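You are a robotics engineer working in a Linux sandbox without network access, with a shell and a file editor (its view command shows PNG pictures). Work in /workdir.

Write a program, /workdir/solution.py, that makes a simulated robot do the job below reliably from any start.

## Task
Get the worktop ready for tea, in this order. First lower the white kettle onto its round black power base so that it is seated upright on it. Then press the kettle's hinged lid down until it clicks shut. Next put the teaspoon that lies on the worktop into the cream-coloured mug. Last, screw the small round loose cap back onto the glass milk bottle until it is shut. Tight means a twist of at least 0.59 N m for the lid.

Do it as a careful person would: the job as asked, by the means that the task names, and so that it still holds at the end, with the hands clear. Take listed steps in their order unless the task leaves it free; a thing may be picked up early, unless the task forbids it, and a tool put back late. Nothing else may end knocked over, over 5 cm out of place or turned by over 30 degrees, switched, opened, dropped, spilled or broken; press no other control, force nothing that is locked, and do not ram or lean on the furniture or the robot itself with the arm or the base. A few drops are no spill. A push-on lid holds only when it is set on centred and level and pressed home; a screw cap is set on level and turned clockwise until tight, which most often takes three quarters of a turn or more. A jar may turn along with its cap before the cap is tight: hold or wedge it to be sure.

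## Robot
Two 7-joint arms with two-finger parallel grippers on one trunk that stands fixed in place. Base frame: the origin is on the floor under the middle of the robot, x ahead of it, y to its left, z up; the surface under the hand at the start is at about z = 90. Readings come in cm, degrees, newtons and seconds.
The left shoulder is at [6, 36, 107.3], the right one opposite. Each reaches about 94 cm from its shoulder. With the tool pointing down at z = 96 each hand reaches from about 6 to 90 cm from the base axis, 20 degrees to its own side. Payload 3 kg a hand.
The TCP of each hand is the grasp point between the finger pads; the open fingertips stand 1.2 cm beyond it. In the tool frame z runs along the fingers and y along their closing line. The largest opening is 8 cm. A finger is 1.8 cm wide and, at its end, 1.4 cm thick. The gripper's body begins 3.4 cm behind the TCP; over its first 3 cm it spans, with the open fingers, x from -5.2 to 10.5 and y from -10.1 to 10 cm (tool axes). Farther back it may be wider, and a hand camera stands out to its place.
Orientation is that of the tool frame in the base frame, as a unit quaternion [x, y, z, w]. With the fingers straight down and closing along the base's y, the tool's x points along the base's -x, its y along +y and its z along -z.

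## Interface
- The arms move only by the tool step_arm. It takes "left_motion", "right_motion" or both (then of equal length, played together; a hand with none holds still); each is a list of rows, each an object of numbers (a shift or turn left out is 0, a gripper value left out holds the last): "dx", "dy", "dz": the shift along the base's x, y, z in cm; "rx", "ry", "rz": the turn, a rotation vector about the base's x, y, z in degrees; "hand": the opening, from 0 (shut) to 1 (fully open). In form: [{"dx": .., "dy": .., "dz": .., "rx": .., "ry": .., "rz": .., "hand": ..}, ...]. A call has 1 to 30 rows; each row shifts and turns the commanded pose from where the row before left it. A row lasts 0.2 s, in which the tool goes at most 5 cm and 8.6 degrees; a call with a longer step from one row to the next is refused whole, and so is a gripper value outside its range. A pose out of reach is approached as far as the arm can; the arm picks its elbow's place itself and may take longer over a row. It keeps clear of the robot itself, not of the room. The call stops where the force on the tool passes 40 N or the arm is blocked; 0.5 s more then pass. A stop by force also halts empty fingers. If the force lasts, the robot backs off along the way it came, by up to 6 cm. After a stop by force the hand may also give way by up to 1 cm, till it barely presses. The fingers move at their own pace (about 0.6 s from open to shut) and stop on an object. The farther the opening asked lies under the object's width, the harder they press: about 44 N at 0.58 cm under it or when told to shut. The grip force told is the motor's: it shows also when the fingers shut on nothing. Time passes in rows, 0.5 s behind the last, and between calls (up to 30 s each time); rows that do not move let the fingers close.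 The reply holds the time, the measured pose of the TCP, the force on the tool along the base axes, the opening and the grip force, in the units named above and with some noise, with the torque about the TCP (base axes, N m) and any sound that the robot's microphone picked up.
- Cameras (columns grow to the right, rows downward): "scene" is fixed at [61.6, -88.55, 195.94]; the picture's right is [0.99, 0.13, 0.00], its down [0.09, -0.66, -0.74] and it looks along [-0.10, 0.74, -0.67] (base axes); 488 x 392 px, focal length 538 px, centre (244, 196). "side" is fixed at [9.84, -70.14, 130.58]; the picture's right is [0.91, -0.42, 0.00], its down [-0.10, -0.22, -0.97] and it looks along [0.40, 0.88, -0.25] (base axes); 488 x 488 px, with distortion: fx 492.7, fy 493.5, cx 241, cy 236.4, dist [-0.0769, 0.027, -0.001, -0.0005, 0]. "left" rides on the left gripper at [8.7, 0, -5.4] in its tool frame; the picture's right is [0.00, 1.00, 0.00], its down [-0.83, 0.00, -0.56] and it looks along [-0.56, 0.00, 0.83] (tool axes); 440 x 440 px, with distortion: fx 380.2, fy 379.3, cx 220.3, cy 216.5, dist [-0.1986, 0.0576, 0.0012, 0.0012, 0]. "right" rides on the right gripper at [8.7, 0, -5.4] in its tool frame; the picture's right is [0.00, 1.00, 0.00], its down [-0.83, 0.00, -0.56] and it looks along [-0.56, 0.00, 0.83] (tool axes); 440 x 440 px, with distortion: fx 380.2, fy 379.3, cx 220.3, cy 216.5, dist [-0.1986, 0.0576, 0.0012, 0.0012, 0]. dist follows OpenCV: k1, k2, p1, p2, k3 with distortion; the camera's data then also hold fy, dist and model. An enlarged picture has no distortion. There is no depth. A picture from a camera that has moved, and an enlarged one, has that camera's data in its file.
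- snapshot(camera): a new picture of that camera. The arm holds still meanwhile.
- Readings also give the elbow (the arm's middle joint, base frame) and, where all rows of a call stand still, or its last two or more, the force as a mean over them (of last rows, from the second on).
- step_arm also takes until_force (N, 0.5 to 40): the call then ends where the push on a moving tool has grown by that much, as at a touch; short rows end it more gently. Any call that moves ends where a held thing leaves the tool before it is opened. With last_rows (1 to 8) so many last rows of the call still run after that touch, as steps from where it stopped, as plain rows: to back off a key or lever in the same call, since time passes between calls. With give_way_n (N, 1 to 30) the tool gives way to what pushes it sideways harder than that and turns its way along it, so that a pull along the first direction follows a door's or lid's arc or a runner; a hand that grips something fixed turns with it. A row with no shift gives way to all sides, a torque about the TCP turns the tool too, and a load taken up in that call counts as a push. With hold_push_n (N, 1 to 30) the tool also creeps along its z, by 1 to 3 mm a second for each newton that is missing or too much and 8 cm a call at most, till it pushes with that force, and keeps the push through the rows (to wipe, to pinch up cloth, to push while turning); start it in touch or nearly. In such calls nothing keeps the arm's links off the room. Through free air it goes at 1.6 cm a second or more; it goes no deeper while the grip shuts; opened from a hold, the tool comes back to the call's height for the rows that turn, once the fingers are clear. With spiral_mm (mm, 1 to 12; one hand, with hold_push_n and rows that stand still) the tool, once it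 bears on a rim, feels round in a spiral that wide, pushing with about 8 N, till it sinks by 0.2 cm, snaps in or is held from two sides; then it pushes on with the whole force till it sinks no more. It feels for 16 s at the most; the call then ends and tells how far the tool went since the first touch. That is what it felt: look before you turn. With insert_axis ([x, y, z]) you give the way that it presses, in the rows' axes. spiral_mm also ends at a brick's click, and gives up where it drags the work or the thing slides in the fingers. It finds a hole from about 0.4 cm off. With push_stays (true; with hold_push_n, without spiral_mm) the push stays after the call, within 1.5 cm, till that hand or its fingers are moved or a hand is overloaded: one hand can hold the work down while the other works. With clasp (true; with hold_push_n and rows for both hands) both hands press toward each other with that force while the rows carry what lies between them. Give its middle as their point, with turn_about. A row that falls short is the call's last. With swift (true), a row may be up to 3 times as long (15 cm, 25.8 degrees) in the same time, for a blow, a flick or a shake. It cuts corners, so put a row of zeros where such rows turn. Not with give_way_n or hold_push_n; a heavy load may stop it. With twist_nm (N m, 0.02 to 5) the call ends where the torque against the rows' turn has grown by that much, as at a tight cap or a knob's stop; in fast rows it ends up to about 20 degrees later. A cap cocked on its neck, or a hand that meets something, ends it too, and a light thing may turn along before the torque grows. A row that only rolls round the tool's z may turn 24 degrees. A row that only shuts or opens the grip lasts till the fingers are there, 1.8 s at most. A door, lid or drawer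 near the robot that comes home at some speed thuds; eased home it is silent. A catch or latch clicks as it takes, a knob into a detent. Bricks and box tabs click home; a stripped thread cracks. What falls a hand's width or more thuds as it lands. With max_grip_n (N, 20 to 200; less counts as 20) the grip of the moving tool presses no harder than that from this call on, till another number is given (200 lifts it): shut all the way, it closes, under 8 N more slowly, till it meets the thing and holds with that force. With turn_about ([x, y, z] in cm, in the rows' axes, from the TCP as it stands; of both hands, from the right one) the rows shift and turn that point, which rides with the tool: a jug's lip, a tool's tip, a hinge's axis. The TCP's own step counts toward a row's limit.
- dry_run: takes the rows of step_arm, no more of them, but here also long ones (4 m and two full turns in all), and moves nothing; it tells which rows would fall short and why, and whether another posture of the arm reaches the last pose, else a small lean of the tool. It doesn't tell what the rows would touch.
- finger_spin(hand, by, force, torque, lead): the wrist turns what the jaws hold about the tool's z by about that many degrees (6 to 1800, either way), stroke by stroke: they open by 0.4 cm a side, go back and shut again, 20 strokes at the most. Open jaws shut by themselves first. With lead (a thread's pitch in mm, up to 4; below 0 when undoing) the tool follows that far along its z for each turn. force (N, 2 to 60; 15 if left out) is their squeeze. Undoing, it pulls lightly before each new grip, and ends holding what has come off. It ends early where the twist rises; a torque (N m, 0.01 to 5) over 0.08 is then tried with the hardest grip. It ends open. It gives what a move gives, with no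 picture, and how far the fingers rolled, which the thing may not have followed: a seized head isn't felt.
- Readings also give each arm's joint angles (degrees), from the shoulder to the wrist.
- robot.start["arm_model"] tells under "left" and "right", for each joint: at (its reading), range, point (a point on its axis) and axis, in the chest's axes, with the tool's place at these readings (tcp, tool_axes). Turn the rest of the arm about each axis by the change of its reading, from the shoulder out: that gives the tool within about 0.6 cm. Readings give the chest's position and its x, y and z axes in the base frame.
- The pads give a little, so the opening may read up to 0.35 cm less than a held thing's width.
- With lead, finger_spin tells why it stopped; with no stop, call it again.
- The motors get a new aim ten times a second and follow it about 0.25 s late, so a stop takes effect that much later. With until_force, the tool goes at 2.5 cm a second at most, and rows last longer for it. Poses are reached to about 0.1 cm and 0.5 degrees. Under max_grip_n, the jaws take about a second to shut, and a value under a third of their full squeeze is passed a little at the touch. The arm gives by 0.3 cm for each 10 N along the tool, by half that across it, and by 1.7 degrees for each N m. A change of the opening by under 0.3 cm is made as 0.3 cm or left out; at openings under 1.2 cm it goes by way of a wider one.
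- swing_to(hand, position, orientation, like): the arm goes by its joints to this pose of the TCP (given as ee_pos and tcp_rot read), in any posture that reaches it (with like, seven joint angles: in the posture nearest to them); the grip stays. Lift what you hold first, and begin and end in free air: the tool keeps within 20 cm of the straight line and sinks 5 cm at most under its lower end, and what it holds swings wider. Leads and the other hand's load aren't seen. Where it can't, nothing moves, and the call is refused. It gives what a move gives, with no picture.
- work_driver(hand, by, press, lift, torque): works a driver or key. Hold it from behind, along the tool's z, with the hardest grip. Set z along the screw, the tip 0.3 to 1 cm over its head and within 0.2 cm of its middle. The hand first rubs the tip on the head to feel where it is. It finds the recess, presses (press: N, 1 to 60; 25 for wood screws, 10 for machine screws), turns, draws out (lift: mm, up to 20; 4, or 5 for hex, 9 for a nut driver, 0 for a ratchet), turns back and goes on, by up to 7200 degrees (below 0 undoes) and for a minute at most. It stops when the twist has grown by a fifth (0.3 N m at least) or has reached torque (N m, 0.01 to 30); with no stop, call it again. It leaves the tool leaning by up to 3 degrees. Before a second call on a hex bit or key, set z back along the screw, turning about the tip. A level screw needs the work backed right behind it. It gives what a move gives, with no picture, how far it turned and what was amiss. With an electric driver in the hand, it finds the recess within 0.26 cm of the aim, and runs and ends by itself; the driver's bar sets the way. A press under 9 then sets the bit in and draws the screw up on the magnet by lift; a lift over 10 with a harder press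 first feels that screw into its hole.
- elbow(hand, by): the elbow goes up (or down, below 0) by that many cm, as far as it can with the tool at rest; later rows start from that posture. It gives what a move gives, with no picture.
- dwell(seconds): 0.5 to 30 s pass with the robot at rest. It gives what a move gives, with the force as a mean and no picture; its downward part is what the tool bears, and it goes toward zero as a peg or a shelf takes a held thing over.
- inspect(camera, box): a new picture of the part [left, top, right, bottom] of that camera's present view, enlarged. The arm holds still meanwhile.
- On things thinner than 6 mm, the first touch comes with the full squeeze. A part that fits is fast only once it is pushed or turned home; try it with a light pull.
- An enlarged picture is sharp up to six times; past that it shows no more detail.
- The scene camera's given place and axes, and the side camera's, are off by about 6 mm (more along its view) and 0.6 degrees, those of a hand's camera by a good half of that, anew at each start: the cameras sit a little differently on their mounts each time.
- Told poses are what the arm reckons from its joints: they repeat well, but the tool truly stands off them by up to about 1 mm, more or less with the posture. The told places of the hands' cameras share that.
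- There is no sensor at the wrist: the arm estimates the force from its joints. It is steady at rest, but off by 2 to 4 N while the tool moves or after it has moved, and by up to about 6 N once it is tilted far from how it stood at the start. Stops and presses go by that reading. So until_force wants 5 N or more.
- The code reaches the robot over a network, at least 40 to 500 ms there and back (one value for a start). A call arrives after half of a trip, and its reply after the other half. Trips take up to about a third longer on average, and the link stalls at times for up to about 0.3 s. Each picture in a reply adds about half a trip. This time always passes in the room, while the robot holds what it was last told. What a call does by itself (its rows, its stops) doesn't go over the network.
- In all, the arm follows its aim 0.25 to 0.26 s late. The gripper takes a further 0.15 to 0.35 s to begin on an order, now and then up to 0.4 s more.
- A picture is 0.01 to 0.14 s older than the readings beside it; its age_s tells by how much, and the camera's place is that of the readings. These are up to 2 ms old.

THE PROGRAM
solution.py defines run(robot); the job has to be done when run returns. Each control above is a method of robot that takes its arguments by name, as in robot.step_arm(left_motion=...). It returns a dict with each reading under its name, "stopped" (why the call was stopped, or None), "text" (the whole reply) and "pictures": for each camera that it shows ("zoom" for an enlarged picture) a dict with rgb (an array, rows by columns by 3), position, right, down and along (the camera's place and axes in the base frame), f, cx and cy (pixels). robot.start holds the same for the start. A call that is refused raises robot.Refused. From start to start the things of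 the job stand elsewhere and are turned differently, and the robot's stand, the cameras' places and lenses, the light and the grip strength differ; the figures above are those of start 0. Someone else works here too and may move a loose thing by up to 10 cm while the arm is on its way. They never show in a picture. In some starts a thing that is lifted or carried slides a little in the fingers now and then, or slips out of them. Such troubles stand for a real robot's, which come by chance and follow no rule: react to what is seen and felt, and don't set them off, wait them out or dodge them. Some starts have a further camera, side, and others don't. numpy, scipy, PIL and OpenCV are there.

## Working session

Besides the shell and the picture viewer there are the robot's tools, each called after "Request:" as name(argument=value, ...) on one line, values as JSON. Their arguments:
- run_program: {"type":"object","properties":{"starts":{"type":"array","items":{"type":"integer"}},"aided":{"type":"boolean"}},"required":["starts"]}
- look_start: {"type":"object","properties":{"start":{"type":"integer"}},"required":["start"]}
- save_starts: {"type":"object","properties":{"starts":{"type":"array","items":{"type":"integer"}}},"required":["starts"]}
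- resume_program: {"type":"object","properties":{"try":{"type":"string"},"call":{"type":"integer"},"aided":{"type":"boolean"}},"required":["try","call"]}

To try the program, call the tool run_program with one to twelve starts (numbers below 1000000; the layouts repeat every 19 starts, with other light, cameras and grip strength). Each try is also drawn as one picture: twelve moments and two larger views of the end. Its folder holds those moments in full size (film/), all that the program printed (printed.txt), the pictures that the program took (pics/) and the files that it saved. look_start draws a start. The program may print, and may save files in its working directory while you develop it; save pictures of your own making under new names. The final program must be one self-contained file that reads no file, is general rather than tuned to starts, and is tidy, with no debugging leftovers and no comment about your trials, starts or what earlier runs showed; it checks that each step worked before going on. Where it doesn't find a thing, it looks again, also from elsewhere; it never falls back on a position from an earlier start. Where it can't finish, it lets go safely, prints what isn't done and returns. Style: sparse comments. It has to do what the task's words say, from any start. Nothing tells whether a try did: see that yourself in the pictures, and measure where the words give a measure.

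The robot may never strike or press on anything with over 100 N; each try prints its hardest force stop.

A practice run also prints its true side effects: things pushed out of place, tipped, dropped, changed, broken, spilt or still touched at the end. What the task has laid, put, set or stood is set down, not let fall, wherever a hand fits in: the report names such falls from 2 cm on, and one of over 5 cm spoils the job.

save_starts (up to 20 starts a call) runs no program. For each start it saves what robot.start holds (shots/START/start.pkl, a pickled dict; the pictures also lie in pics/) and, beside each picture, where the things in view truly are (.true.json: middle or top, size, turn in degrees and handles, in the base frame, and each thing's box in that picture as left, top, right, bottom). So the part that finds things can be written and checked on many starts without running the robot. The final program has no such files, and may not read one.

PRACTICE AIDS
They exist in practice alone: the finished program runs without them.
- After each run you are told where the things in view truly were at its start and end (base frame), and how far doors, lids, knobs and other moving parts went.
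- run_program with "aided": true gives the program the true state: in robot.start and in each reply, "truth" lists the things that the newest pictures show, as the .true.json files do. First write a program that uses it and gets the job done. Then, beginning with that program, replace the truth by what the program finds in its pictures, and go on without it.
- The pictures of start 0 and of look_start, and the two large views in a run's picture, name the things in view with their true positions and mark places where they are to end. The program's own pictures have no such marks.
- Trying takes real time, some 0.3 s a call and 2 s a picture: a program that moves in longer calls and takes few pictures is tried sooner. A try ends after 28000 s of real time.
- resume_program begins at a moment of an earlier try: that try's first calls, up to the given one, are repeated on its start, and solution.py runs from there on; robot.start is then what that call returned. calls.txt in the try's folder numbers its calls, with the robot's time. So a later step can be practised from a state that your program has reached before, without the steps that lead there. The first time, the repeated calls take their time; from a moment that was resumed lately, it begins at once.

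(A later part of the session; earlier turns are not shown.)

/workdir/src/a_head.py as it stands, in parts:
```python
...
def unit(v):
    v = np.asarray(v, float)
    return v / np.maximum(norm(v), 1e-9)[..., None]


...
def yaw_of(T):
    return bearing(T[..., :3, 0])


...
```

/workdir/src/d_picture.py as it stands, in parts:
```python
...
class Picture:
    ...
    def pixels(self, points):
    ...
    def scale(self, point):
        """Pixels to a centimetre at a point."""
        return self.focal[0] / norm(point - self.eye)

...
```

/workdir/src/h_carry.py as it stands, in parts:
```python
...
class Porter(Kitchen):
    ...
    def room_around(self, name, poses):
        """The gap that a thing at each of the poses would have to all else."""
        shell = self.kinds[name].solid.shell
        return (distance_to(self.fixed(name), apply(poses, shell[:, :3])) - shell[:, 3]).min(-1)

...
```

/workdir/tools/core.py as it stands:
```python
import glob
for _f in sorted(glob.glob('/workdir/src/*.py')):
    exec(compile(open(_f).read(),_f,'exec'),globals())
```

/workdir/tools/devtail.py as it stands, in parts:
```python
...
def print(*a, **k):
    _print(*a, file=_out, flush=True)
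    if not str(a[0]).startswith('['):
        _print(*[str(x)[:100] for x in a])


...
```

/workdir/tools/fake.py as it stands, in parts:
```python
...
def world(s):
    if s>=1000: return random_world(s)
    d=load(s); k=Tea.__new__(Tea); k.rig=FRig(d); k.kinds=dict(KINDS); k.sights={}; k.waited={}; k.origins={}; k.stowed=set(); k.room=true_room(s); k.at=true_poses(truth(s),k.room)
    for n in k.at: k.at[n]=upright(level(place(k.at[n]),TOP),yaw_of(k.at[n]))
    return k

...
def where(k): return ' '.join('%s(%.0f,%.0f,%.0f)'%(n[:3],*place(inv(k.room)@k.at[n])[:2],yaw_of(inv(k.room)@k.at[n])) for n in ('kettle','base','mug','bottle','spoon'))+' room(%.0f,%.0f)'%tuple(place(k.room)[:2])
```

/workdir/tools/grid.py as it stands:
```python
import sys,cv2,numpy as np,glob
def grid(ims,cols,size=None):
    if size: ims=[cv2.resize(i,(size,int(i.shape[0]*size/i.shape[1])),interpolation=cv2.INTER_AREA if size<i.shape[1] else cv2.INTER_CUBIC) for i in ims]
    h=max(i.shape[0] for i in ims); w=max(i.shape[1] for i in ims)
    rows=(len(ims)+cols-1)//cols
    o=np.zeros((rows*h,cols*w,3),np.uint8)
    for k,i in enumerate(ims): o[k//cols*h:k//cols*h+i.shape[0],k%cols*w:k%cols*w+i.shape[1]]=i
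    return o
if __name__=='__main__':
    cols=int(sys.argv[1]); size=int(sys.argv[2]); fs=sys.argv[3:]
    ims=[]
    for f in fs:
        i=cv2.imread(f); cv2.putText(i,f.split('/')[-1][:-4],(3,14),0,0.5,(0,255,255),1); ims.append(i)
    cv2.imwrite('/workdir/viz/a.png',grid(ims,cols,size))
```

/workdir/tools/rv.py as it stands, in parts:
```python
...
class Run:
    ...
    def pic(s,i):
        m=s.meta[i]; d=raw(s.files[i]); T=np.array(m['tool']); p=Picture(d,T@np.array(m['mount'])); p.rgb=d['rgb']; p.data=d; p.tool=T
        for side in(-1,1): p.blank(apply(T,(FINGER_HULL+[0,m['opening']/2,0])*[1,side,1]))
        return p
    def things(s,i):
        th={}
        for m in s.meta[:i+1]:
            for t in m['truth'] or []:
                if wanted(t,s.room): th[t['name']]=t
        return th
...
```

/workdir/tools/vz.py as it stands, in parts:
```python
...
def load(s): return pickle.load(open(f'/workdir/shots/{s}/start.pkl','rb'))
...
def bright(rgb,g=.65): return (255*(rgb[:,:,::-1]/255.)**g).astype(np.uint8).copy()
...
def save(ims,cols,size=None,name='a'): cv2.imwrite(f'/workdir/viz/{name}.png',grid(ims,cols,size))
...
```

```bash
cd /workdir; cat src/f_find.py; cat tools/devtail.py; cat extra/cap_drop.py extra/spoon_drop.py
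```

```text
# ---------------------------------------------------------------- finding things

STAY = 0.04


def agreements(picture, poses, points, tangents, width):
    """How well the picture's edges run along curves set at the poses, point by point, and which points are in view."""
    across, along, seen = picture.edges(apply(poses, points), tangents @ np.swapaxes(poses[..., :3, :3], -1, -2), width)
    return ((across - 3 * along) / (across + 3 * along + 0.012 ** 2)).clip(-0.3), seen


def alignment(picture, poses, points, tangents, width):
    agreement, seen = agreements(picture, poses, points, tangents, width)
    return (agreement * seen).sum(-1), seen.sum(-1)


def in_sight(points, eye, placed, depth=0.5):
    """Which points are not hidden from the eye by the solids."""
    steps = np.minimum(np.r_[1:10:1.0, 10:45:1.8][:, None, None], norm(eye - points)[:, None])
    return distance_to(placed, points + steps * unit(eye - points)).min(0) > -depth


def traced(picture, outline, pose, placed):
    points, tangents = outline.trace(apply(inv(pose), picture.eye))
    shown = in_sight(apply(pose, points), picture.eye, placed) if placed else slice(None)
    return points[shown], tangents[shown]


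def settle(pictures, outline, pose, placed, reach, arm=0.0):
    """Slides an outline over its level until it fits; with a lever arm it may turn as well."""
    first = pose
    for step in reach / 2.0 ** np.arange(1, 6):
        offsets = lattice(step, step, arm and np.degrees(step / arm))
        trials, score = pose @ upright(level(offsets), offsets[:, 2]), np.full(len(offsets), 1e-3)
        for picture in pictures:
            total, seen = picture.strength(trials, *traced(picture, outline, pose, placed),
                                           step * picture.scale(place(pose)))
            score += total / (seen + 5) * seen.mean()
        strayed = np.hypot(norm(place(trials) - place(first)), arm * np.radians(norm(turn_between(first, trials))))
        pose = trials[np.argmax(np.log(score) - STAY * (strayed / reach) ** 2)]
    return pose


def find_room(pictures):
    """The room's frame, from the worktop's front edge, the dark strip at its back and the left wall's foot."""
    angles, backs = np.meshgrid(np.arange(-70, 70.1, 1.0), np.arange(80, 150, 0.7))
    poses = upright(TOP * UP, angles.ravel()) @ frame(xyz(backs.ravel(), 0, 0))
    y = np.arange(-50, 50, 3.0)
    score = 0
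    for picture in pictures:
        score += 0.6 * alignment(picture, poses, xyz(-DEPTH - 0.3, y, 0), np.tile(LEFT, (len(y), 1)), 2.2)[0]
        (top, a), (strip, _), (wall, b) = (picture.colours(apply(poses, xyz(x, y, z)))
                                           for x, z in ((-2.5, 0), (-0.3, 0.4), (0, 2.8)))
        score += 3 * (np.clip((np.minimum(top, wall) - strip)[..., 0] / 0.5 - 0.6, 0, 1) * a * b).sum(-1)
    poses = poses[np.argmax(score)] @ frame(xyz(0, np.arange(45, 110, 0.4), 0))
    corner = stroke([(-DEPTH, 0, 0), (0, 0, 0), (0, 0, 40)], 2.0)
    score = sum(alignment(picture, poses, corner[:, :3], corner[:, 3:6], 1.4)[0] for picture in pictures)
    return poses[np.argmax(score)]


def worktop_tone(picture, room):
    tones, seen = picture.colours(apply(room, lattice(3, 5, 0, count=11) + [-37, -56, 0]))
    tones = tones[seen > 0.9] if (seen > 0.9).sum() > 5 else picture.tones[::9, ::9].reshape(-1, 4)
    return np.median(tones[tones[:, 0] >= np.percentile(tones[:, 0], 30)], 0) * [1, 1, 1, 0]


def marked(pictures, marks, poses, room):
    """How well the pictures show all the marks at each of the poses, up to 1."""
    grounds, result = [worktop_tone(picture, room) for picture in pictures], 1.0
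    for points, weights, (bad, good) in marks:
        total, count = 0, 0
        for picture, ground in zip(pictures, grounds):
            tones, seen = picture.colours(apply(poses, points))
            shown = np.clip(((tones - ground) @ weights - bad) / (good - bad), 0, 1)
            total, count = total + (shown * seen).sum(-1), count + seen.sum(-1)
        result = result * np.minimum(1, 0.15 + (total + 0.5) / (count + 1))
    return result


def response(chart, key, yaw):
    """How well the chart's edges follow a key curve that is turned by yaw, for each of its places."""
    half = int(norm(key[:, :2]).max() * chart.density) + 3
    cells = np.round(key[:, :3] @ turn(UP, yaw).T * chart.density).astype(int) + half
    kernel = np.zeros((2 * half + 1, 2 * half + 1, 3), np.float32)
    np.add.at(kernel, (cells[:, 1], cells[:, 0]), level(-heading(2 * (bearing(key[:, 3:6]) + yaw)), 1) / len(cells))
    cosine, sine, views = (cv2.filter2D(image, -1, blur(kernel[..., k], 0.8), borderType=cv2.BORDER_CONSTANT)
                           for k, image in enumerate(chart.section(float(key[:, 2].mean().round(1)))))
    return (cosine + sine) / (views + 0.6)


def candidates(chart, kind):
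    """Poses at which all the kind's keys fit the chart better than nearby, and how well."""
    best, best_yaw = np.full(chart.x.shape, -1.0), np.zeros(chart.x.shape)
    for yaw in np.arange(0, 360, 4 if len(kind.keys) > 1 else 360):
        score = np.min([response(chart, key, yaw) for key in kind.keys], 0)
        best_yaw[score > best] = yaw
        best = np.maximum(best, score)
    cells = np.nonzero((best == ndimage.maximum_filter(best, 7)) & (best > 0.03))
    return chart.pose @ upright(xyz(chart.x[cells], chart.y[cells], 0), best_yaw[cells]), best[cells]


def likeness(pictures, kind, pose, others):
    """How well the edges in the pictures follow the kind's outline at the pose, up to 1."""
    total, count = 0, 0
    for picture in pictures:
        edges = traced(picture, kind.outline, pose, others + [(pose, kind.solid)])
        agreement, seen = alignment(picture, pose, *edges, 0.08 * picture.scale(apply(pose, kind.keys[0][0, :3])))
        total, count = total + agreement, count + seen
    return total / (count + 12)


def best_turn(pictures, kind, pose, room):
    poses = pose @ upright((0, 0, 0), np.arange(0, 360, 8.0))
    pictures = [picture for picture in pictures if picture.colours(apply(pose, kind.keys[0][:, :3]))[1].any()]
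    score = 60.0 * len(pictures) * marked(pictures, kind.marks, poses, room) + np.zeros(len(poses))
    for picture, (k, trial) in itertools.product(pictures, enumerate(poses)):
        edges = traced(picture, kind.outline, trial, [(trial, kind.solid)])
        total, seen = alignment(picture, trial, *edges, 0.3 * picture.scale(place(pose)))
        score[k] += total - 0.25 * seen
    return poses[np.argmax(score)]


def fit(pictures, kind, pose, others):
    """The better of a wide and a narrow search, as strong edges nearby may draw the wide one off."""
    placed = others + [(pose, kind.solid)]
    return max((settle(pictures, kind.outline, pose, placed, reach, 7.0 * kind.turns) for reach in (0.8, 0.35)),
               key=lambda settled: likeness(pictures, kind, settled, others))


def find(chart, kind, room, others, known):
    """The likeliest pose of a kind of thing on the worktop and how sure it is; a known pose is favoured."""
    def rated(guess, favour=1.0):
        pose = fit(pictures, kind, guess, others)
        return pose, favour * likeness(pictures, kind, pose, others) * marked(pictures, kind.marks, pose, room)

    pictures, (poses, scores) = chart.pictures, candidates(chart, kind)
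    spots = place(inv(room) @ poses)
    free = (spots[:, 0] > -DEPTH) & (distance_to([(room, FURNITURE), *others], place(poses) + 0.8 * UP) > 0)
    poses, scores, found = poses[free], scores[free], [(None, 0.0) if known is None else rated(known, 1.2)]
    if not len(poses):
        return found[0]
    free_turn = kind.turns and len(kind.keys) == 1
    trials = poses[:, None] @ upright((0, 0, 0), np.arange(0, 360, 15 if free_turn else 360))
    scores = scores * marked(pictures, kind.marks, trials, room).max(1)
    for k in np.argsort(-scores)[:4]:
        if scores[k] > 0.5 * scores.max():
            found.append(rated(best_turn(pictures, kind, poses[k], room) if free_turn else poses[k]))
    return max(found, key=lambda pair: pair[1])


def cord_over(picture, base, room):
    """Points at which the white cord shows against the kettle's dark base."""
    grid = lattice(0.2, 0.2, 0, count=45).reshape(91, 91, 3)
    points = apply(base, grid + 2.5 * UP)
    tones, seen = picture.colours(points)
    glare = 2 * tones[..., 0] - ndimage.grey_opening(tones[..., 0], 9) - worktop_tone(picture, room)[0]
    return points[(glare * seen > 1.15) & (norm(grid) < 8.2)][::4]


class Imprint:
    """The edges that a gripped thing shows to the hand's camera, by which it is followed if it slips."""
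    PLAY = np.array([0.5, 0.2, 0.08, 1.5, 3, 5])

    def __init__(self, picture, kind, pose):
        points, self.tangents = traced(picture, kind.outline, pose, [(pose, kind.solid)])
        offsets = np.linspace(-0.45, 0.45, 61)[:, None]
        trials = points + offsets[..., None] * unit(np.cross(self.tangents, points - apply(inv(pose), picture.eye)))
        across, along, seen = picture.edges(apply(pose, trials), self.tangents @ pose[:3, :3].T, 1.4)
        merit = (across - 3 * along) * seen * np.exp(-10 * offsets ** 2)
        clear = merit.max(0) > 0.012 ** 2
        self.points, self.tangents = trials[merit.argmax(0), np.arange(len(points))][clear], self.tangents[clear]
        self.first = {width: self.contrast(picture, pose, width) for width in (5.5, 3.5, 2.2, 1.4)}

    def contrast(self, picture, poses, width):
        tangents = self.tangents @ np.swapaxes(poses[..., :3, :3], -1, -2)
        across, _, seen = picture.edges(apply(poses, self.points), tangents, width)
        return np.log1p(across / 0.012 ** 2) * seen

    def follow(self, picture, pose, pivot):
        """The pose to which the thing has shifted and swivelled about the pivot, and how sure that is, up to 1."""
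        def rate(moves, width):
            poses = pose @ frame(pivot + moves[:, :3], spin(moves[:, 3:])) @ frame(-pivot)
            shares = np.minimum(self.contrast(picture, poses, width), self.first[width]).sum(-1)
            shares /= self.first[width].sum() + 1
            return poses, shares, np.argsort(0.03 * norm(moves / self.PLAY) - shares)

        found = [np.zeros(6)]
        for spread, widths in ((0.3, (2.2, 1.4)), (1.0, (3.5, 2.2, 1.4)), (1.5, (5.5, 3.5, 2.2, 1.4))):
            moves = RNG.normal(0, self.PLAY, (400, 6)) * draw(0, spread, (400, 1))
            for width in np.repeat(widths, 3):
                best = moves[rate(moves, width)[2][:20]]
                moves = RNG.multivariate_normal(best.mean(0), 2.5 * np.cov(best.T), len(moves))
            found.append(best[0])
        poses, shares, order = rate(np.array(found), 1.4)
        return poses[order[0]], shares[order[0]]


def spoon_in_hand(picture, tool, held, rolled):
    """The tool's pose in the frame of a spoon that may have swivelled and slid in the pads, and how sure that is."""
    pitches, slides = (grid.ravel() for grid in np.meshgrid(np.arange(-10, 90, 2.0), np.arange(-2, 4.5, 0.2)))
    helds, scores = frame(xyz(-slides, 0, 0)) @ held @ frame(axes=turn(LEFT, pitches)), []
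    curves = np.vstack([SPOON_BOWL] + [SPOON_KEEL] * rolled)
    for roll in (-90, 90) if rolled else (0,):
        lying = frame(SPOON_GRIP, turn(AHEAD, roll) @ turn(LEFT, 7 * rolled)) @ frame(-SPOON_GRIP)
        total, seen = alignment(picture, tool @ inv(helds) @ lying, curves[:, :3], curves[:, 3:6], 1.4)
        scores.append(total / (seen + 12))
    scores = np.max(scores, 0)
    return helds[np.argmax(scores - 0.01 * np.minimum(np.abs(pitches / 5) + np.abs(slides / 0.5), 4))], scores.max()


def spoon_in_mug(picture, mug):
    """How much the mug's light rim is darkened at some spot, as by a spoon that leans across it."""
    rings = lattice(0.15, 0.15, 0, count=3)[:, None] + 3.72 * heading(np.arange(0, 360, 2.0)) + 9.5 * UP
    rim = max(picture.colours(apply(mug, rings))[0][..., 0], key=np.mean)
    return (ndimage.grey_closing(rim, 15, mode="wrap") - rim).max()


# ================================================================ development only
import json as _json, time as _time, traceback as _tb
np.set_printoptions(precision=2, suppress=True, linewidth=220)
_NAMES = {'kettle': 'kettle', 'base': 'kettle base', 'mug': 'mug', 'spoon': 'teaspoon', 'bottle': 'glass milk bottle', 'cap': 'lid', 'timer': 'kitchen timer'}
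_T, _META, _STATE = {}, [], {'n': 0, 'tag': '', 't': 0, 'k': None, 'calls': 0}


def _wanted(t):
    if t['name'] == 'lid':
        return t['size'][0] < 6
    if t['name'] == 'mug':
        return bool(_STATE['k']) and norm(apply(inv(_STATE['k'].room), np.array(t['centre']))[:2] - [-16.4, -68.6]) > 5
    return True


def _true(name):
    t = _T.get(_NAMES.get(name))
    if t is None:
        return None
    c = np.array(t.get('centre', t.get('top')), float)
    y = t.get('yaw', 0)
    c[2] = t['foot_top_z'][0] if 'foot_top_z' in t else c[2] - 1.7
    return upright(c - {'kettle': 3.1, 'mug': 1.9}.get(name, 0) * heading(y), y)


def _err(k, name, pose):
    t = _true(name)
    if t is None or pose is None:
        return 'at %s' % (None if pose is None else np.r_[place(pose), yaw_of(pose)])
    return 'err %s yaw %.1f tilt %s%s' % (place(pose) - place(t), wrap(yaw_of(pose) - yaw_of(t)) * k.kinds[name].turns, _T[_NAMES[name]].get('tilt'), ' XXX' if norm(level(place(pose) - place(t))) > 1.5 else '')


_out, _print = open('log.txt', 'w'), print


def print(*a, **k):
    _print(*a, file=_out, flush=True)
    if not str(a[0]).startswith('['):
        _print(*[str(x)[:100] for x in a])


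def _log(*a):
    print('[%5.1f #%d p%d]' % (_STATE['t'], _STATE['calls'], _STATE['n']), *a, flush=True)


def _patch(cls, name):
    def deco(f):
        old = getattr(cls, name)
        setattr(cls, name, lambda self, *a, **k: f(old, self, *a, **k))
    return deco


@_patch(Rig, 'call')
def _(old, self, name, **k):
    _STATE['calls'] += 1
    r = old(self, name, **k)
    _STATE['t'] = r.get('t', _STATE['t'])
    for t in filter(_wanted, r.get('truth') or []):
        p = _T.get(t['name'])
        if p and 'now' in t and abs(t['now'] - p['now']) > 1:
            _log('   truth:', t['name'], p['now'], '->', t['now'])
        if p and t['name'] in _NAMES.values() and norm(np.subtract(t.get('centre', t.get('top')), p.get('centre', p.get('top')))) > 1 and name == 'snapshot':
            _log('   truth: moved', t['name'], p.get('centre', p.get('top')), '->', t.get('centre', t.get('top')), t.get('yaw'), t.get('tilt'))
        _T[t['name']] = t
    if (r.get('stopped') and not (k.get('until_force') and 'as much as was asked' in r['stopped'] and len(_STATE.get('down', '')))) or r.get('heard'):
        _log('   ', name, 'stopped:', (r.get('stopped') or '')[:110], 'heard:', r.get('heard'))
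    return r


@_patch(Rig, 'snapshot')
def _(old, self, hand):
    p = old(self, hand)
    tool = self.pose(hand)
    k = _STATE['k']
    _STATE['n'] += 1
    _META.append(dict(hand=hand, tool=tool.tolist(), mount=self.mounts[hand].tolist(), opening=self.opening(hand), tag=_STATE['tag'], t=_STATE['t'],
                      truth=self.read.get('truth'), at={n: v.tolist() for n, v in k.at.items()} if k else {}, room=k.room.tolist() if k else None))
    return p


@_patch(Kitchen, '__init__')
def _(old, self, rig):
    old(self, rig)
    _STATE['k'] = self
    for t in filter(_wanted, rig.robot.start.get('truth') or []):
        _T[t['name']] = t
    _STATE['k'] = self
    _log('room', place(self.room), yaw_of(self.room))


@_patch(Kitchen, 'survey')
def _(old, self, *a):
    _STATE['tag'] = 'survey'
    r = old(self, *a)
    _log('surveyed; room', place(self.room), yaw_of(self.room), r)
    _STATE['tag'] = ''
    return r


@_patch(Kitchen, 'locate')
def _(old, self, name, *a, **k):
    _STATE['tag'] = 'locate ' + name
    try:
        return old(self, name, *a, **k)
    finally:
        _STATE['tag'] = ''


_find, _like = find, likeness


def likeness(*a, **k):
    _STATE['like'] = _like(*a, **k)
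    return _STATE['like']


def find(chart, kind, *a, **k):
    pose, score = _find(chart, kind, *a, **k)
    K = _STATE['k']
    name = next((n for n in K.kinds if K.kinds[n] is kind), None)
    _log('find', name, '%.2f' % score, _err(K, name, pose))
    return pose, score


@_patch(Kitchen, 'confirm')
def _(old, self, name, picture):
    _META[-1]['tag'] = 'confirm ' + name
    before = _err(self, name, self.at.get(name))
    try:
        pose = old(self, name, picture)
        _log('confirm', name, '%.2f' % _STATE['like'], _err(self, name, pose))
    except Trouble:
        _log('confirm', name, '%.2f' % _STATE['like'], 'FAILED; expected', before)
        raise
    return pose


_sih, _sim, _marked = spoon_in_hand, spoon_in_mug, marked


def spoon_in_hand(picture, tool, held, rolled):
    _META[-1]['tag'] = 'inhand'
    h, score = _sih(picture, tool, held, rolled)
    t = _T.get('teaspoon')
    _log('spoon_in_hand %.2f' % score, 'rolled', rolled, 'pitch %.0f' % norm(turn_between(held, h)), 'shift', place(h) - place(held),
         'centre', apply(tool @ inv(h), [0, 0, 0.7]), t and (t['centre'], t.get('tilt')))
    return h, score


def spoon_in_mug(picture, mug):
    _META[-1]['tag'] = 'inmug'
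    score = _sim(picture, mug)
    _log('spoon_in_mug %.2f' % score)
    return score


def marked(pictures, marks, poses, room):
    r = _marked(pictures, marks, poses, room)
    if _STATE.get('step') == 'shut_lid':
        _log('lid marked %.2f' % r)
    return r


@_patch(Tea, 'cap_is_held')
def _(old, self, picture, cap):
    _META[-1]['tag'] = 'capheld'
    t = _T.get('lid')
    _log('cap_is_held', np.array([likeness([picture], KINDS["cap"], lifted(cap, -s), []) for s in np.arange(0, 0.9, 0.1)]), _err(self, 'cap', cap))
    return old(self, picture, cap)


@_patch(Tea, 'screw')
def _(old, self, hand, sweep):
    _STATE['tw'], _STATE['side'] = [], []
    try:
        r = old(self, hand, sweep)
        _log('screwed %.2f' % r, 'sweep', sweep, place(self.rig.pose(hand)))
        _STATE['after'] = 1
        return r
    finally:
        _log('twists', *['%.0f' % (100 * t) for t in _STATE['tw']])
        _log('sides', *['%.0f' % t for t in _STATE['side']])


@_patch(Rig, 'twist')
def _(old, self, hand):
    _STATE['tw'].append(old(self, hand))
    _STATE['side'].append(np.hypot(*self.read[hand + '_force'][:2]))
    return old(self, hand)


@_patch(Imprint, 'follow')
def _(old, self, picture, pose, pivot):
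    _META[-1]['tag'] = 'follow'
    new, share = old(self, picture, pose, pivot)
    _STATE['follow'] = 's%.2f d%.1f p%.1f a%.0f' % (share, norm(place(new) - place(pose)), norm(apply(new, pivot) - apply(pose, pivot)), norm(turn_between(new, pose)))
    return new, share


@_patch(Load, 'is_fast')
def _(old, self):
    _STATE['follow'] = ''
    r = old(self)
    t = _T.get(_NAMES[_STATE['carry']])
    _STATE['legs'].append('[%.1f w%.2f %s%s%s]' % (place(self.pose())[2] - TOP, self.rig.opening(self.hand), _STATE['follow'], ' t%d' % t.get('tilt', 0) if self.rig.read.get('truth') and t else '', '' if r else ' LOOSE'))
    return r


@_patch(Kitchen, 'reach')
def _(old, self, hand, plans, *a):
    p = old(self, hand, plans, *a)
    if p.score:
        _log('reach', hand, 'n', len(plans), 'score %.1f' % p.score, p.posture.round(), 'off %.1f' % np.abs(self.rig.joints(hand) - p.posture).max())
    return p


@_patch(Rig, 'grip')
def _(old, self, hand, opening, *a):
    w = old(self, hand, opening, *a)
    if _STATE.pop('after', 0):
        _log('let go', self.read[hand + '_wrist_torque'], self.read[hand + '_force'])
    if opening == 0:
        _STATE['z'] = place(self.pose(hand))[2]
        _log('grip', hand, self.opening(hand), self.read[hand + '_finger_force'], place(self.pose(hand)))
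    return w


def _kb():
    k, b = _T.get('kettle'), _T.get('kettle base')
    return ['| kettle', place(_true('kettle')), 't', k.get('tilt'), 'base', place(_true('base')), 'yaw', b.get('yaw'), 't', b.get('tilt')] if k and b else []


@_patch(Tea, 'locate_base')
def _(old, self):
    old(self)
    c = level(cord_over(self.sights["base"][-1], self.at["base"], self.room) - place(self.at["base"]))
    _log('cord', len(c), 'nearest %.1f' % norm(c).min(initial=99), self.cord_is_taut, *_kb())


@_patch(Porter, 'set_down')
def _(old, self, hand, *a, **k):
    _STATE['down'] = 'x'
    r = old(self, hand, *a, **k)
    _STATE['down'] = ''
    _log('set_down', hand, '%.2f' % r, self.rig.read[hand + '_force'], self.rig.read[hand + '_wrist_torque'], self.rig.opening(hand), *(_kb() if a[0] == 'kettle' else []))
    return r


@_patch(Porter, 'carry')
def _(old, self, hand, name, plans, *a, **k):
    if plans:
        t = plans[0].track
        _log('carry', name, hand, 'from', place(t[0]), 'yaw', yaw_of(t[[0, -1]]).round(), 'to', place(t[-1]), 'entry', (place(t[-2]) - place(t[-1]))[:2].round(1), 'lifts', (place(t)[1:-2, 2] - TOP).round().astype(int), 'open', plans[0].grasp.opening)
    _STATE['carry'], _STATE['legs'] = name, []
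    try:
        return old(self, hand, name, plans, *a, **k)
    finally:
        _log('legs', *_STATE['legs'])


for _n in ('seat_kettle', 'shut_lid', 'put_spoon', 'cap_bottle', 'return_bottle', 'stand_clear'):
    def _wrap(n):
        old = getattr(Tea, n)

        def step(self, *a):
            _log('=====', n)
            _STATE['step'] = n
            try:
                return old(self, *a)
            except Trouble as e:
                _log('TROUBLE', e)
                raise
        step.__name__, step.__doc__ = n, old.__doc__
        setattr(Tea, n, step)
    _wrap(_n)


_run = run


def run(robot):
    try:
        _run(robot)
    finally:
        _log('end; cpu %.0f' % _time.process_time())
        _json.dump(_META, open('meta.json', 'w'))


def _run(robot):
    np.random.seed(int(1000 * abs(robot.start['left_ee_pos'][0] + robot.start['right_joint angles'][2])) % 99991)
    tea = Tea(Rig(robot)); rig = tea.rig
    tea.survey()
    home = place(tea.at['cap'])
    for k in range(7):
        try:
            tea.locate('cap')
            hand = tea.hands_for(place(tea.at['cap']))[0]
            grasp, plans = tea.cap_picks(hand, tea.at['bottle'])
            with tea.holding(hand, 'cap', grasp, plans) as held:
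                t0 = _T['lid'].get('tilt')
                tea.rise(hand)
                h = np.random.uniform(8, 24)
                tool = rig.pose(hand)
                goal = frame(level(home + [-3, 0, 0], TOP + h), turn(heading(np.random.uniform(0, 360)), np.random.uniform(0, 12)) @ tool[:3, :3])
                if tea.space(hand).passable(goal[None, None], None).size:
                    rig.glide(hand, goal, until_force=8)
                p = place(rig.pose(hand))
                a = np.random.uniform(0, 360); v = 1.2 * heading(a)
                rig.rows(hand, [dict(dx=v[0], dy=v[1], hand=0.9)] * 4 + [{}] * 5)
                rig.call('dwell', seconds=1.5)
            tea.note('cap', upright(level(p, TOP)))
            tea.look_at('cap', 40)
            t = _T['lid']
            _print('h %.0f' % (p[2] - TOP), 'tilt', t0, '->', t.get('tilt'), 'moved %.0f' % norm(level(np.array(t['centre']) - p)), 'z', t['centre'][2])
            tea.note('cap', upright(level(np.array(t['centre']), TOP)))
        except Trouble as e:
            _print('trouble', e)
            break


_DROPS = {'left': 4}
_bring = Porter.bring


def _dropping(self, hand, name, held, plans):
    if name != 'spoon' or _DROPS['left'] <= 0 or _DROPS.get('now'):
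        return _bring(self, hand, name, held, plans)
    rig, travel = self.rig, Rig.travel

    def part(rig, hand, route):
        q = np.vstack([np.linspace(a, b, int(np.abs(b - a).max()) + 2) for a, b in zip(route, route[1:])])
        end = q[int(np.random.uniform(0.1, 0.9) * len(q))]
        done = [r for r in route if np.argmin(norm(q - r)) < np.argmin(norm(q - end))]
        travel(rig, hand, done + [end])
        _log('DROP from', place(rig.pose(hand) @ inv(held)), 'width', rig.opening(hand))
        rig.grip(hand, 3.0)
        rig.call('dwell', seconds=1.0)
        _DROPS['left'] -= 1
        raise Trouble('dropped on purpose')
    Rig.travel = part
    try:
        return _bring(self, hand, name, held, plans)
    finally:
        Rig.travel = travel


Porter.bring = _dropping


def _run(robot):
    np.random.seed(int(1000 * abs(robot.start['left_ee_pos'][0] + robot.start['right_joint angles'][2])) % 99991)
    tea = Tea(Rig(robot))
    _print('result', achieved(tea.put_spoon, 10), _DROPS)
```

```bash
cd /workdir; cat tools/plan.py tools/fake.py; cat exp/cover.py
```

```text
"""offline planning feasibility"""
import sys; sys.path.insert(0,'/workdir/tools')
from fake import *
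import multiprocessing as mp
def one(s):
    out=[]; P=lambda *a: out.append(' '.join(map(str,a)))
    k=world(s); t=time.time(); k.park(*HANDS); P(s,where(k),'|')
    def lifts(p): return 'lift %s'%(place(p[0].track[1:-2])[:,2]-90).round().astype(int)
    try:
        h='left'; p=k.seatings(h,lambda _:k.at['kettle']); P('seat',len(p))
        if not p:
            p=k.turnings(h); P('turn',len(p),p[0].grasp.opening,'%.1f'%p[0].score,lifts(p)); k.reach(h,p); k.at['kettle']=p[0].track[-1]; p=k.seatings(h,lambda _:k.at['kettle']); P('seat',len(p))
        k.reach(h,p); P('%.1f'%p[0].score,lifts(p),'%.0fs |'%(time.time()-t)); k.at['kettle']=p[0].track[-1]; k.park(h)
        p=k.seatings(h,lambda _:k.at['kettle']); P('reseat',len(p))
        P('lid',len(k.lid_pushes(h)[1]),len(k.lid_presses(h)[1]),'|'); k.kinds['kettle']=kettle_kind(0)
    except (Trouble,IndexError) as e: P('KETTLE FAIL',e)
    t=time.time()
    try:
        r=k.plan_spoon()
        if not r:
            hand,p=k.spoon_shifts(); P('SHIFT',hand,len(p),'%.1f'%p[0].score); k.at['spoon']=p[0].track[-1]@upright((0,0,0),bearing(p[0].grasp.poses[:3,1]*np.sign(p[0].grasp.poses[1,1]))-90); r=k.plan_spoon()
        hand,grasp,picks=r; k.rig.w[hand]=3; pick=k.reach(hand,picks); held=grasp.poses[pick.index]; del k.at['spoon']; k.rig.w[hand]=.7; k.rig.way=0
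        k.bring(hand,'spoon',held,k.spoon_drops(hand,held)[1]); P('spoon',hand,'%.1f'%pick.score,'way %d/%d'%(k.rig.way,k.rig.last),'%.0fs |'%(time.time()-t))
    except (Trouble,ValueError) as e: P('SPOON FAIL',e)
    k.at.pop('spoon',0); k.park(*HANDS); k.kinds['mug']=mug_kind(True); t=time.time()
    try:
        home=k.at['bottle']; cs=list(itertools.islice(k.cappings(),8)); holder,grasp,plan,move,_=max(cs,key=lambda c:c.score); P('cap',holder,np.round([c.score for c in cs]),move and (move[0],len(move[1]),lifts(move[1])))
        if move: k.at['bottle']=move[1][0].track[-1]
        k.rig.w[holder]=8; k.reach(holder,[plan]); k.rig.q[holder]=k.rig.arms[holder].solve((k.at['bottle']@grasp.poses)[None],plan.posture[None])[0][0]; h=partner(holder)
        plans=k.twists(h,k.at['bottle'])[1]; g,plans=k.cap_picks(h,k.at['bottle'],posture=plans[0].posture); k.rig.w[h]=6.5
        pick=k.reach(h,plans); del k.at['cap']; k.rig.w[h]=4.2; sw,plans=k.twists(h,k.at['bottle']); k.rig.way=0; pl=k.bring(h,'cap',g.poses[pick.index],plans)
        P('sweep',sw[pl.index],'way %d/%d'%(k.rig.way,k.rig.last),'%.0fs'%(time.time()-t))
    except (Trouble,IndexError,ValueError) as e: P('CAP FAIL',e)
    return ' '.join(out)
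if __name__=='__main__':
    with mp.Pool(2) as pool:
        for r in pool.imap(one,list(map(int,sys.argv[1:]))): print(r,flush=True)
import sys; sys.path.insert(0,'/workdir/tools')
from vz import *
class FRig:
    def __init__(s,d):
        s.arms={h:Arm(d['arm_model'][h],np.array(d['chest position']),h=='left') for h in HANDS}
        s.q={h:np.array(d[h+'_joint angles']) for h in HANDS}; s.w={h:8 for h in HANDS}
        s.mounts={h:inv(tool(d,h))@camera_pose(d['pictures'][h]) for h in HANDS}; s.way=0
    def joints(s,h): return s.q[h]
    def opening(s,h): return s.w[h]
    def pose(s,h): return s.arms[h].pose(s.q[h])
    def travel(s,h,r): s.q[h]=r[-1]; s.last=len(r); s.way+=sum(np.abs(b-a).max() for a,b in zip(r,r[1:]))
    def snapshot(s,h): return None
    def glide(s,*a,**k): return None
def world(s):
    if s>=1000: return random_world(s)
    d=load(s); k=Tea.__new__(Tea); k.rig=FRig(d); k.kinds=dict(KINDS); k.sights={}; k.waited={}; k.origins={}; k.stowed=set(); k.room=true_room(s); k.at=true_poses(truth(s),k.room)
    for n in k.at: k.at[n]=upright(level(place(k.at[n]),TOP),yaw_of(k.at[n]))
    return k

def random_world(s):
    g=np.random.default_rng(s); k=world(int(g.integers(19)))
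    boxes=dict(kettle=(-65.5,-55,-35,-10.5),base=(-25,-9.5,-29,-9.5),mug=(-68.5,-42,-60,-44),bottle=(-44,-31.5,-67,-55),spoon=(-68.5,-51,-87,-56))
    for n in boxes: del k.at[n]
    for n,b in boxes.items():
        if n in('mug','bottle','spoon') and g.random()<0.25: b=(-68,-32,-88,-25)
        while True:
            P=k.room@upright((g.uniform(*b[:2]),g.uniform(*b[2:]),0),g.uniform(0,360))
            if k.room_around(n,P)>(0.3 if n in('base','kettle') else 1.2): break
        k.at[n]=P
    return k
def where(k): return ' '.join('%s(%.0f,%.0f,%.0f)'%(n[:3],*place(inv(k.room)@k.at[n])[:2],yaw_of(inv(k.room)@k.at[n])) for n in ('kettle','base','mug','bottle','spoon'))+' room(%.0f,%.0f)'%tuple(place(k.room)[:2])
import sys; sys.path.insert(0,'/workdir/tools')
from fake import *
import multiprocessing as mp
def fallen(s):
    g=np.random.default_rng(s); k=world(s%19); k.at['kettle']=upright(place(k.at['base'])+SEAT*UP,yaw_of(k.room)-90); k.kinds['kettle']=kettle_kind(0); k.park(*HANDS)
    a,b=place(k.at['spoon']),place(k.at['mug'])
    while True:
        P=upright(a+g.uniform(0.2,1)*(b-a)+level(g.normal(0,6,3)),g.uniform(0,360))
        if k.room_around('spoon',P)>-0.4 and k.inset(P)>2: break
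    k.at['spoon']=P; return k
def feas(k,tools):
    paths=chain(backed(tools,8),(tools,2)); n=0
    for h in HANDS: n+=len(k.space(h,'spoon',opening=k.op).sift(paths,Task(KINDS['spoon'].solid,k.at['spoon'])))
    return n
def one(s):
    k=fallen(s); P=k.at['spoon']; n=3000
    if k.plan_spoon(): return s,'direct'
    try: sh=len(k.spoon_shifts()[1])
    except Trouble: sh=0
    k.op=2.5; g=feas(k,P@spoon_grips(draw(-6,2,n),draw(-55,55,n),draw(-45,45,n),RNG.choice([0,180],n)))
    k.op=0; tp=lambda x: P@backed(tool_pose(xyz(x,0,0.9),draw(0,360,n),draw(0,55,n),RNG.choice([0,180],n)),1.2)
    b=feas(k,tp(np.full(n,4.6))); a=feas(k,tp(draw(-6,4.6,n)))
    return s,'gap %.1f shift %d grip %d bowl %d any %d'%(k.room_around('spoon',P),sh,g,b,a)
if __name__=='__main__':
    with mp.Pool(2) as pool:
        r=list(pool.imap(one,range(int(sys.argv[1]),int(sys.argv[2]))))
    print(sum(x[1]=='direct' for x in r),'direct of',len(r)); [print(*x) for x in r if x[1]!='direct']
```

```bash
cd /workdir; cp -r src old/src_050; cat > /tmp/w.py <<'E'
import sys; sys.path.insert(0,'/workdir/tools')
from fake import *
for s in range(19):
    k=world(s); print(s,where(k),'yaw %.0f'%yaw_of(k.room),'gaps',*['%.1f'%k.room_around(n,k.at[n]) for n in ('kettle','mug','bottle','spoon','cap')])
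E
OMP_NUM_THREADS=1 python3 /tmp/w.py; cat tools/vz.py | head -40
```

```text
0 ket(-60,-25,114) bas(-24,-20,149) mug(-68,-47,-83) bot(-38,-55,88) spo(-65,-74,-94) room(110,57) yaw 0 gaps 9.8 11.0 1.4 7.4 7.4
1 ket(-56,-33,100) bas(-12,-13,-25) mug(-47,-59,-101) bot(-34,-65,-171) spo(-62,-86,154) room(110,62) yaw 0 gaps 3.2 5.3 6.1 11.3 7.8
2 ket(-65,-34,3) bas(-12,-10,-136) mug(-66,-49,-118) bot(-39,-61,92) spo(-62,-65,-35) room(104,67) yaw 0 gaps 3.1 2.9 6.7 2.7 2.7
3 ket(-58,-32,82) bas(-19,-19,175) mug(-54,-50,-90) bot(-36,-63,-54) spo(-68,-58,-53) room(110,62) yaw 0 gaps 5.6 4.2 8.3 10.5 10.0
4 ket(-64,-26,38) bas(-15,-21,-23) mug(-57,-51,50) bot(-43,-61,-58) spo(-65,-65,-150) room(104,57) yaw 0 gaps 7.6 6.9 7.4 6.8 9.9
5 ket(-55,-16,85) bas(-9,-29,-17) mug(-59,-59,112) bot(-34,-59,18) spo(-64,-83,62) room(43,125) yaw 45 gaps 0.2 9.7 5.3 4.5 4.5
6 ket(-64,-18,-27) bas(-15,-17,-73) mug(-56,-48,-5) bot(-41,-59,-151) spo(-66,-67,-157) room(110,57) yaw 0 gaps 10.7 3.3 4.8 8.1 8.1
7 ket(-61,-34,-176) bas(-16,-12,-55) mug(-66,-59,-38) bot(-40,-65,72) spo(-53,-81,-166) room(114,57) yaw 0 gaps 7.5 10.1 6.8 2.2 4.6
8 ket(-62,-27,117) bas(-13,-16,-110) mug(-68,-54,23) bot(-37,-66,-94) spo(-60,-85,-1) room(110,62) yaw 0 gaps 10.6 15.6 5.6 7.4 7.5
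9 ket(-64,-11,-91) bas(-11,-17,-139) mug(-55,-53,50) bot(-42,-63,-1) spo(-66,-56,-69) room(110,62) yaw 0 gaps 2.5 4.7 8.7 6.5 10.0
10 ket(-58,-14,-165) bas(-11,-28,-109) mug(-56,-49,-16) bot(-56,-65,-179) spo(-68,-74,80) room(110,57) yaw 0 gaps 4.6 4.8 3.5 6.9 3.6
11 ket(-61,-23,112) bas(-16,-10,-145) mug(-53,-45,-74) bot(-32,-66,-117) spo(-64,-67,-97) room(114,57) yaw 0 gaps 9.9 3.5 5.7 7.0 7.0
12 ket(-59,-33,76) bas(-19,-21,-33) mug(-43,-56,175) bot(-36,-67,162) spo(-59,-68,-173) room(114,62) yaw 0 gaps 3.6 2.1 4.7 3.8 3.9
13 ket(-64,-13,-62) bas(-22,-12,120) mug(-54,-46,-114) bot(-32,-56,-81) spo(-66,-82,142) room(114,57) yaw 0 gaps 5.1 5.1 2.4 10.7 10.0
14 ket(-64,-15,70) bas(-16,-17,-11) mug(-53,-54,-178) bot(-35,-61,130) spo(-52,-64,-152) room(110,62) yaw 0 gaps 2.5 5.3 6.9 4.0 4.0
15 ket(-62,-17,-25) bas(-13,-18,154) mug(-56,-52,168) bot(-39,-67,172) spo(-63,-66,172) room(43,125) yaw 45 gaps 8.8 7.1 4.5 4.6 4.6
16 ket(-62,-22,43) bas(-21,-20,176) mug(-63,-52,-152) bot(-39,-66,-168) spo(-62,-67,4) room(104,57) yaw 0 gaps 9.1 10.2 5.2 4.2 4.2
17 ket(-64,-20,-4) bas(-10,-16,133) mug(-59,-52,77) bot(-35,-62,-118) spo(-60,-64,48) room(104,57) yaw 0 gaps 12.3 3.2 7.5 3.1 7.4
18 ket(-60,-24,-90) bas(-14,-10,37) mug(-44,-28,97) bot(-64,-54,86) spo(-37,-60,45) room(110,62) yaw 0 gaps 4.1 1.8 13.7 4.1 10.0
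import sys; sys.path.insert(0,'/workdir/tools')
from core import *
from grid import grid
import pickle,json,glob,time
np.set_printoptions(precision=2,suppress=True,linewidth=200)
def load(s): return pickle.load(open(f'/workdir/shots/{s}/start.pkl','rb'))
def truth(s):
    th={}
    for f in glob.glob(f'/workdir/shots/{s}/pics/*.true.json'):
        for t in json.load(open(f))['things']: th[t['name']]=t
    return th
def raw(path):
    p=json.load(open(path[:-4]+'.json')); p['rgb']=cv2.imread(path)[:,:,::-1].copy(); return p
def bright(rgb,g=.65): return (255*(rgb[:,:,::-1]/255.)**g).astype(np.uint8).copy()
def overlay(rgb,pix,k=2,col=(0,255,0),im=None):
    if im is None: im=cv2.resize(bright(rgb),None,fx=k,fy=k,interpolation=cv2.INTER_CUBIC)
    for u in pix.reshape(-1,2): cv2.circle(im,tuple(((u+.5)*k*16-8).astype(int).tolist()),8,col,-1,cv2.LINE_AA,4)
    return im
def save(ims,cols,size=None,name='a'): cv2.imwrite(f'/workdir/viz/{name}.png',grid(ims,cols,size))
TIMER={0:(69,48),1:(69,53),2:(64,58),3:(69,53),4:(64,48),6:(69,48),7:(74,48),8:(69,53),9:(69,53),10:(69,48),11:(74,48),12:(74,53),13:(74,48),14:(69,53),16:(64,48),17:(64,48),18:(69,53)}
def true_room(s):
    s%=19
    return (upright([44,124.2,90],45) if s in(5,15) else upright([TIMER[s][0]+40.5,TIMER[s][1]+7.5,90],0))@frame([0,1.4,0])
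def tool(d,h): return frame(d[h+'_ee_pos'],Rotation.from_quat(d[h+'_tcp_rot']).as_matrix())
def startpics(d):
    out=[]
    for h in HANDS:
        data=d['pictures'][h]; T=tool(d,h); m=true_mount(data,inv(T)@camera_pose(data),8); p=Picture(data,T@m); p.rgb=data['rgb']
        for s in(-1,1): p.blank(apply(T,(FINGER_HULL+[0,4,0])*[1,s,1]))
        out.append(p)
    for c in('scene','side'):
        if c in d['pictures']: data=d['pictures'][c]; p=Picture(data,camera_pose(data)); p.rgb=data['rgb']; out.append(p)
    return out
def plane(p,F,axes,ur,vr,ppc,step=2,at=(0,0,0)):
    U,V=np.meshgrid(np.arange(ur[0],ur[1],1/ppc),np.arange(vr[1],vr[0],-1/ppc))
    P=np.zeros(U.shape+(3,))+at; P[...,axes[0]]=U; P[...,axes[1]]=V
    m=p.pixels(apply(F,P)).astype(np.float32); im=bright(cv2.remap(p.rgb,m,None,cv2.INTER_CUBIC)); o=im.copy()
    for a in np.arange(np.ceil(ur[0]/step)*step,ur[1]+.01,step):
        x=int(round((a-ur[0])*ppc)); cv2.line(o,(x,0),(x,o.shape[0]),(0,255,255),1); cv2.putText(im,'%g'%a,(x+1,10),0,0.35,(255,255,0),1)
    for a in np.arange(np.ceil(vr[0]/step)*step,vr[1]+.01,step):
```

```bash
cd /workdir; cat tools/core.py | head -5; sed -i 's/g.random()<0.25/g.random()<0.15/; s/(0.3 if n in(.base.,.kettle.) else 1.2)/(0.3 if n=="base" else 1.8)/' tools/fake.py; grep -n "0.15\|1.8" tools/fake.py; (OMP_NUM_THREADS=1 nohup python3 tools/plan.py $(seq 1000 1049) > /tmp/plan1.txt 2>&1 &) ; ls runs | grep ^048; ls runs/048_*/ | head -20
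```

```text
import glob
for _f in sorted(glob.glob('/workdir/src/*.py')):
    exec(compile(open(_f).read(),_f,'exec'),globals())
25:        if n in('mug','bottle','spoon') and g.random()<0.15: b=(-68,-32,-88,-25)
28:            if k.room_around(n,P)>(0.3 if n=="base" else 1.8): break
048_start108
048_start111
048_start112
048_start114
048_start116
runs/048_start108/:
calls.txt
film
film.png
log.txt
meta.json
pics
printed.txt
solution.py

runs/048_start111/:
calls.txt
film
film.png
log.txt
meta.json
pics
printed.txt
solution.py
```

```bash
cd /workdir; cat tools/rv.py; cat > exp/capviews.py <<'E'
import sys; sys.path.insert(0,'/workdir/tools')
from rv import *
for d in sorted(glob.glob('runs/048_*')):
    m=json.load(open(d+'/meta.json'))
    print(d,[(i+1,x['tag'][:7],t.get('tilt')) for i,x in enumerate(m) for t in (x['truth'] or []) if t['name']=='lid' and t['size'][0]<6 and x['tag'] in('locate cap','confirm cap')])
E
OMP_NUM_THREADS=1 python3 exp/capviews.py
```

```text
import sys; sys.path.insert(0,'/workdir/tools')
from vz import *
import os
def run_dir(r,s=None): return glob.glob(f'/workdir/runs/{int(r):03d}_start{"*" if s is None else s}')[0]
class Run:
    def __init__(s,r,st=None):
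        s.dir=run_dir(r,st); s.meta=json.load(open(s.dir+'/meta.json')); s.start=int(s.dir.split('start')[1])
        s.files=sorted(f for f in glob.glob(s.dir+'/pics/*.png') if not os.path.basename(f).startswith('000_'))[-len(s.meta):]
        s.room=np.array(s.meta[-1]['room']) if s.meta[-1]['room'] else None
    def pic(s,i):
        m=s.meta[i]; d=raw(s.files[i]); T=np.array(m['tool']); p=Picture(d,T@np.array(m['mount'])); p.rgb=d['rgb']; p.data=d; p.tool=T
        for side in(-1,1): p.blank(apply(T,(FINGER_HULL+[0,m['opening']/2,0])*[1,side,1]))
        return p
    def things(s,i):
        th={}
        for m in s.meta[:i+1]:
            for t in m['truth'] or []:
                if wanted(t,s.room): th[t['name']]=t
        return th
    def truth(s,i): return true_poses(s.things(i))
    def at(s,i): return {n:np.array(v) for n,v in s.meta[i]['at'].items()}
    def tagged(s,t): return [i for i,m in enumerate(s.meta) if m['tag']==t]
def show(p,items,k=1,label=''):
    im=cv2.resize(bright(p.rgb),None,fx=k,fy=k,interpolation=cv2.INTER_CUBIC)
    for kind,pose in items:
        pts,_=traced(p,kind.outline,pose,[(pose,kind.solid)]); overlay(None,p.pixels(apply(pose,pts)),k,im=im)
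    cv2.putText(im,label,(4,16),0,0.55,(0,255,255),1); return im
def wanted(t,room):
    if t['name']=='lid': return t['size'][0]<6
    if t['name']=='mug': return norm(apply(inv(room),np.array(t['centre']))[:2]-[-16.4,-68.6])>4
    return True
runs/048_start108 [(9, 'locate ', 0), (10, 'confirm', 0), (12, 'locate ', 0), (13, 'confirm', 0), (15, 'locate ', 176), (16, 'confirm', 176), (18, 'locate ', 180), (19, 'confirm', 180), (21, 'locate ', 180), (22, 'confirm', 180), (24, 'locate ', 0), (25, 'confirm', 0), (27, 'locate ', 0), (28, 'confirm', 0)]
runs/048_start111 [(9, 'locate ', 0), (10, 'confirm', 0), (12, 'locate ', 180), (13, 'confirm', 180), (15, 'locate ', 180), (16, 'confirm', 180), (18, 'locate ', 0), (19, 'confirm', 0), (21, 'locate ', 180), (22, 'confirm', 180), (24, 'locate ', 0), (25, 'confirm', 0), (27, 'locate ', 180), (28, 'confirm', 180)]
runs/048_start112 [(9, 'locate ', 0), (10, 'confirm', 0), (12, 'locate ', 0), (13, 'confirm', 0), (15, 'locate ', 0), (16, 'confirm', 0), (18, 'locate ', 0), (19, 'confirm', 0), (21, 'locate ', 0), (22, 'confirm', 0), (24, 'locate ', 0), (25, 'confirm', 0), (27, 'locate ', 0), (28, 'confirm', 0)]
runs/048_start114 [(9, 'locate ', 0), (10, 'confirm', 0), (12, 'locate ', 0), (13, 'confirm', 0), (15, 'locate ', 0), (16, 'confirm', 0), (18, 'locate ', 180), (19, 'confirm', 180), (21, 'locate ', 180), (22, 'confirm', 180), (24, 'locate ', 180), (25, 'confirm', 180), (27, 'locate ', 180), (28, 'confirm', 180)]
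runs/048_start116 [(9, 'locate ', 0), (10, 'confirm', 0), (12, 'locate ', 0), (13, 'confirm', 0), (15, 'locate ', 0), (16, 'confirm', 0), (18, 'locate ', 180), (19, 'confirm', 180), (21, 'locate ', 180), (22, 'confirm', 180), (24, 'locate ', 0), (25, 'confirm', 0), (27, 'locate ', 0), (28, 'confirm', 0)]
```

```bash
cd /workdir; cat > exp/capviews.py <<'E'
import sys; sys.path.insert(0,'/workdir/tools')
from rv import *
ims=[]
for st,ids in ((108,(12,13,15,16,18,19)),(111,(18,19,12,13,27,28)),(114,(15,16,18,19,24,25)),(116,(15,16,18,19,21,22))):
    r=Run(48,st)
    for i in ids:
        p=r.pic(i-1); t=r.things(i-1)['lid']; c=np.array(t['centre']); u=p.pixels(c); h=int(3.3*p.scale(c))
        im=cv2.getRectSubPix(bright(p.rgb),(2*h,2*h),tuple(map(float,u))); im=cv2.resize(im,(220,220),interpolation=cv2.INTER_CUBIC)
        cv2.putText(im,'%d t%d p%.0f'%(st,t['tilt'],np.degrees(np.arcsin(unit(p.eye-c)[2]))),(4,16),0,0.5,(0,255,255),1); ims.append(im)
save(ims,6)
E
OMP_NUM_THREADS=1 python3 exp/capviews.py
```

```text
(no output)
```

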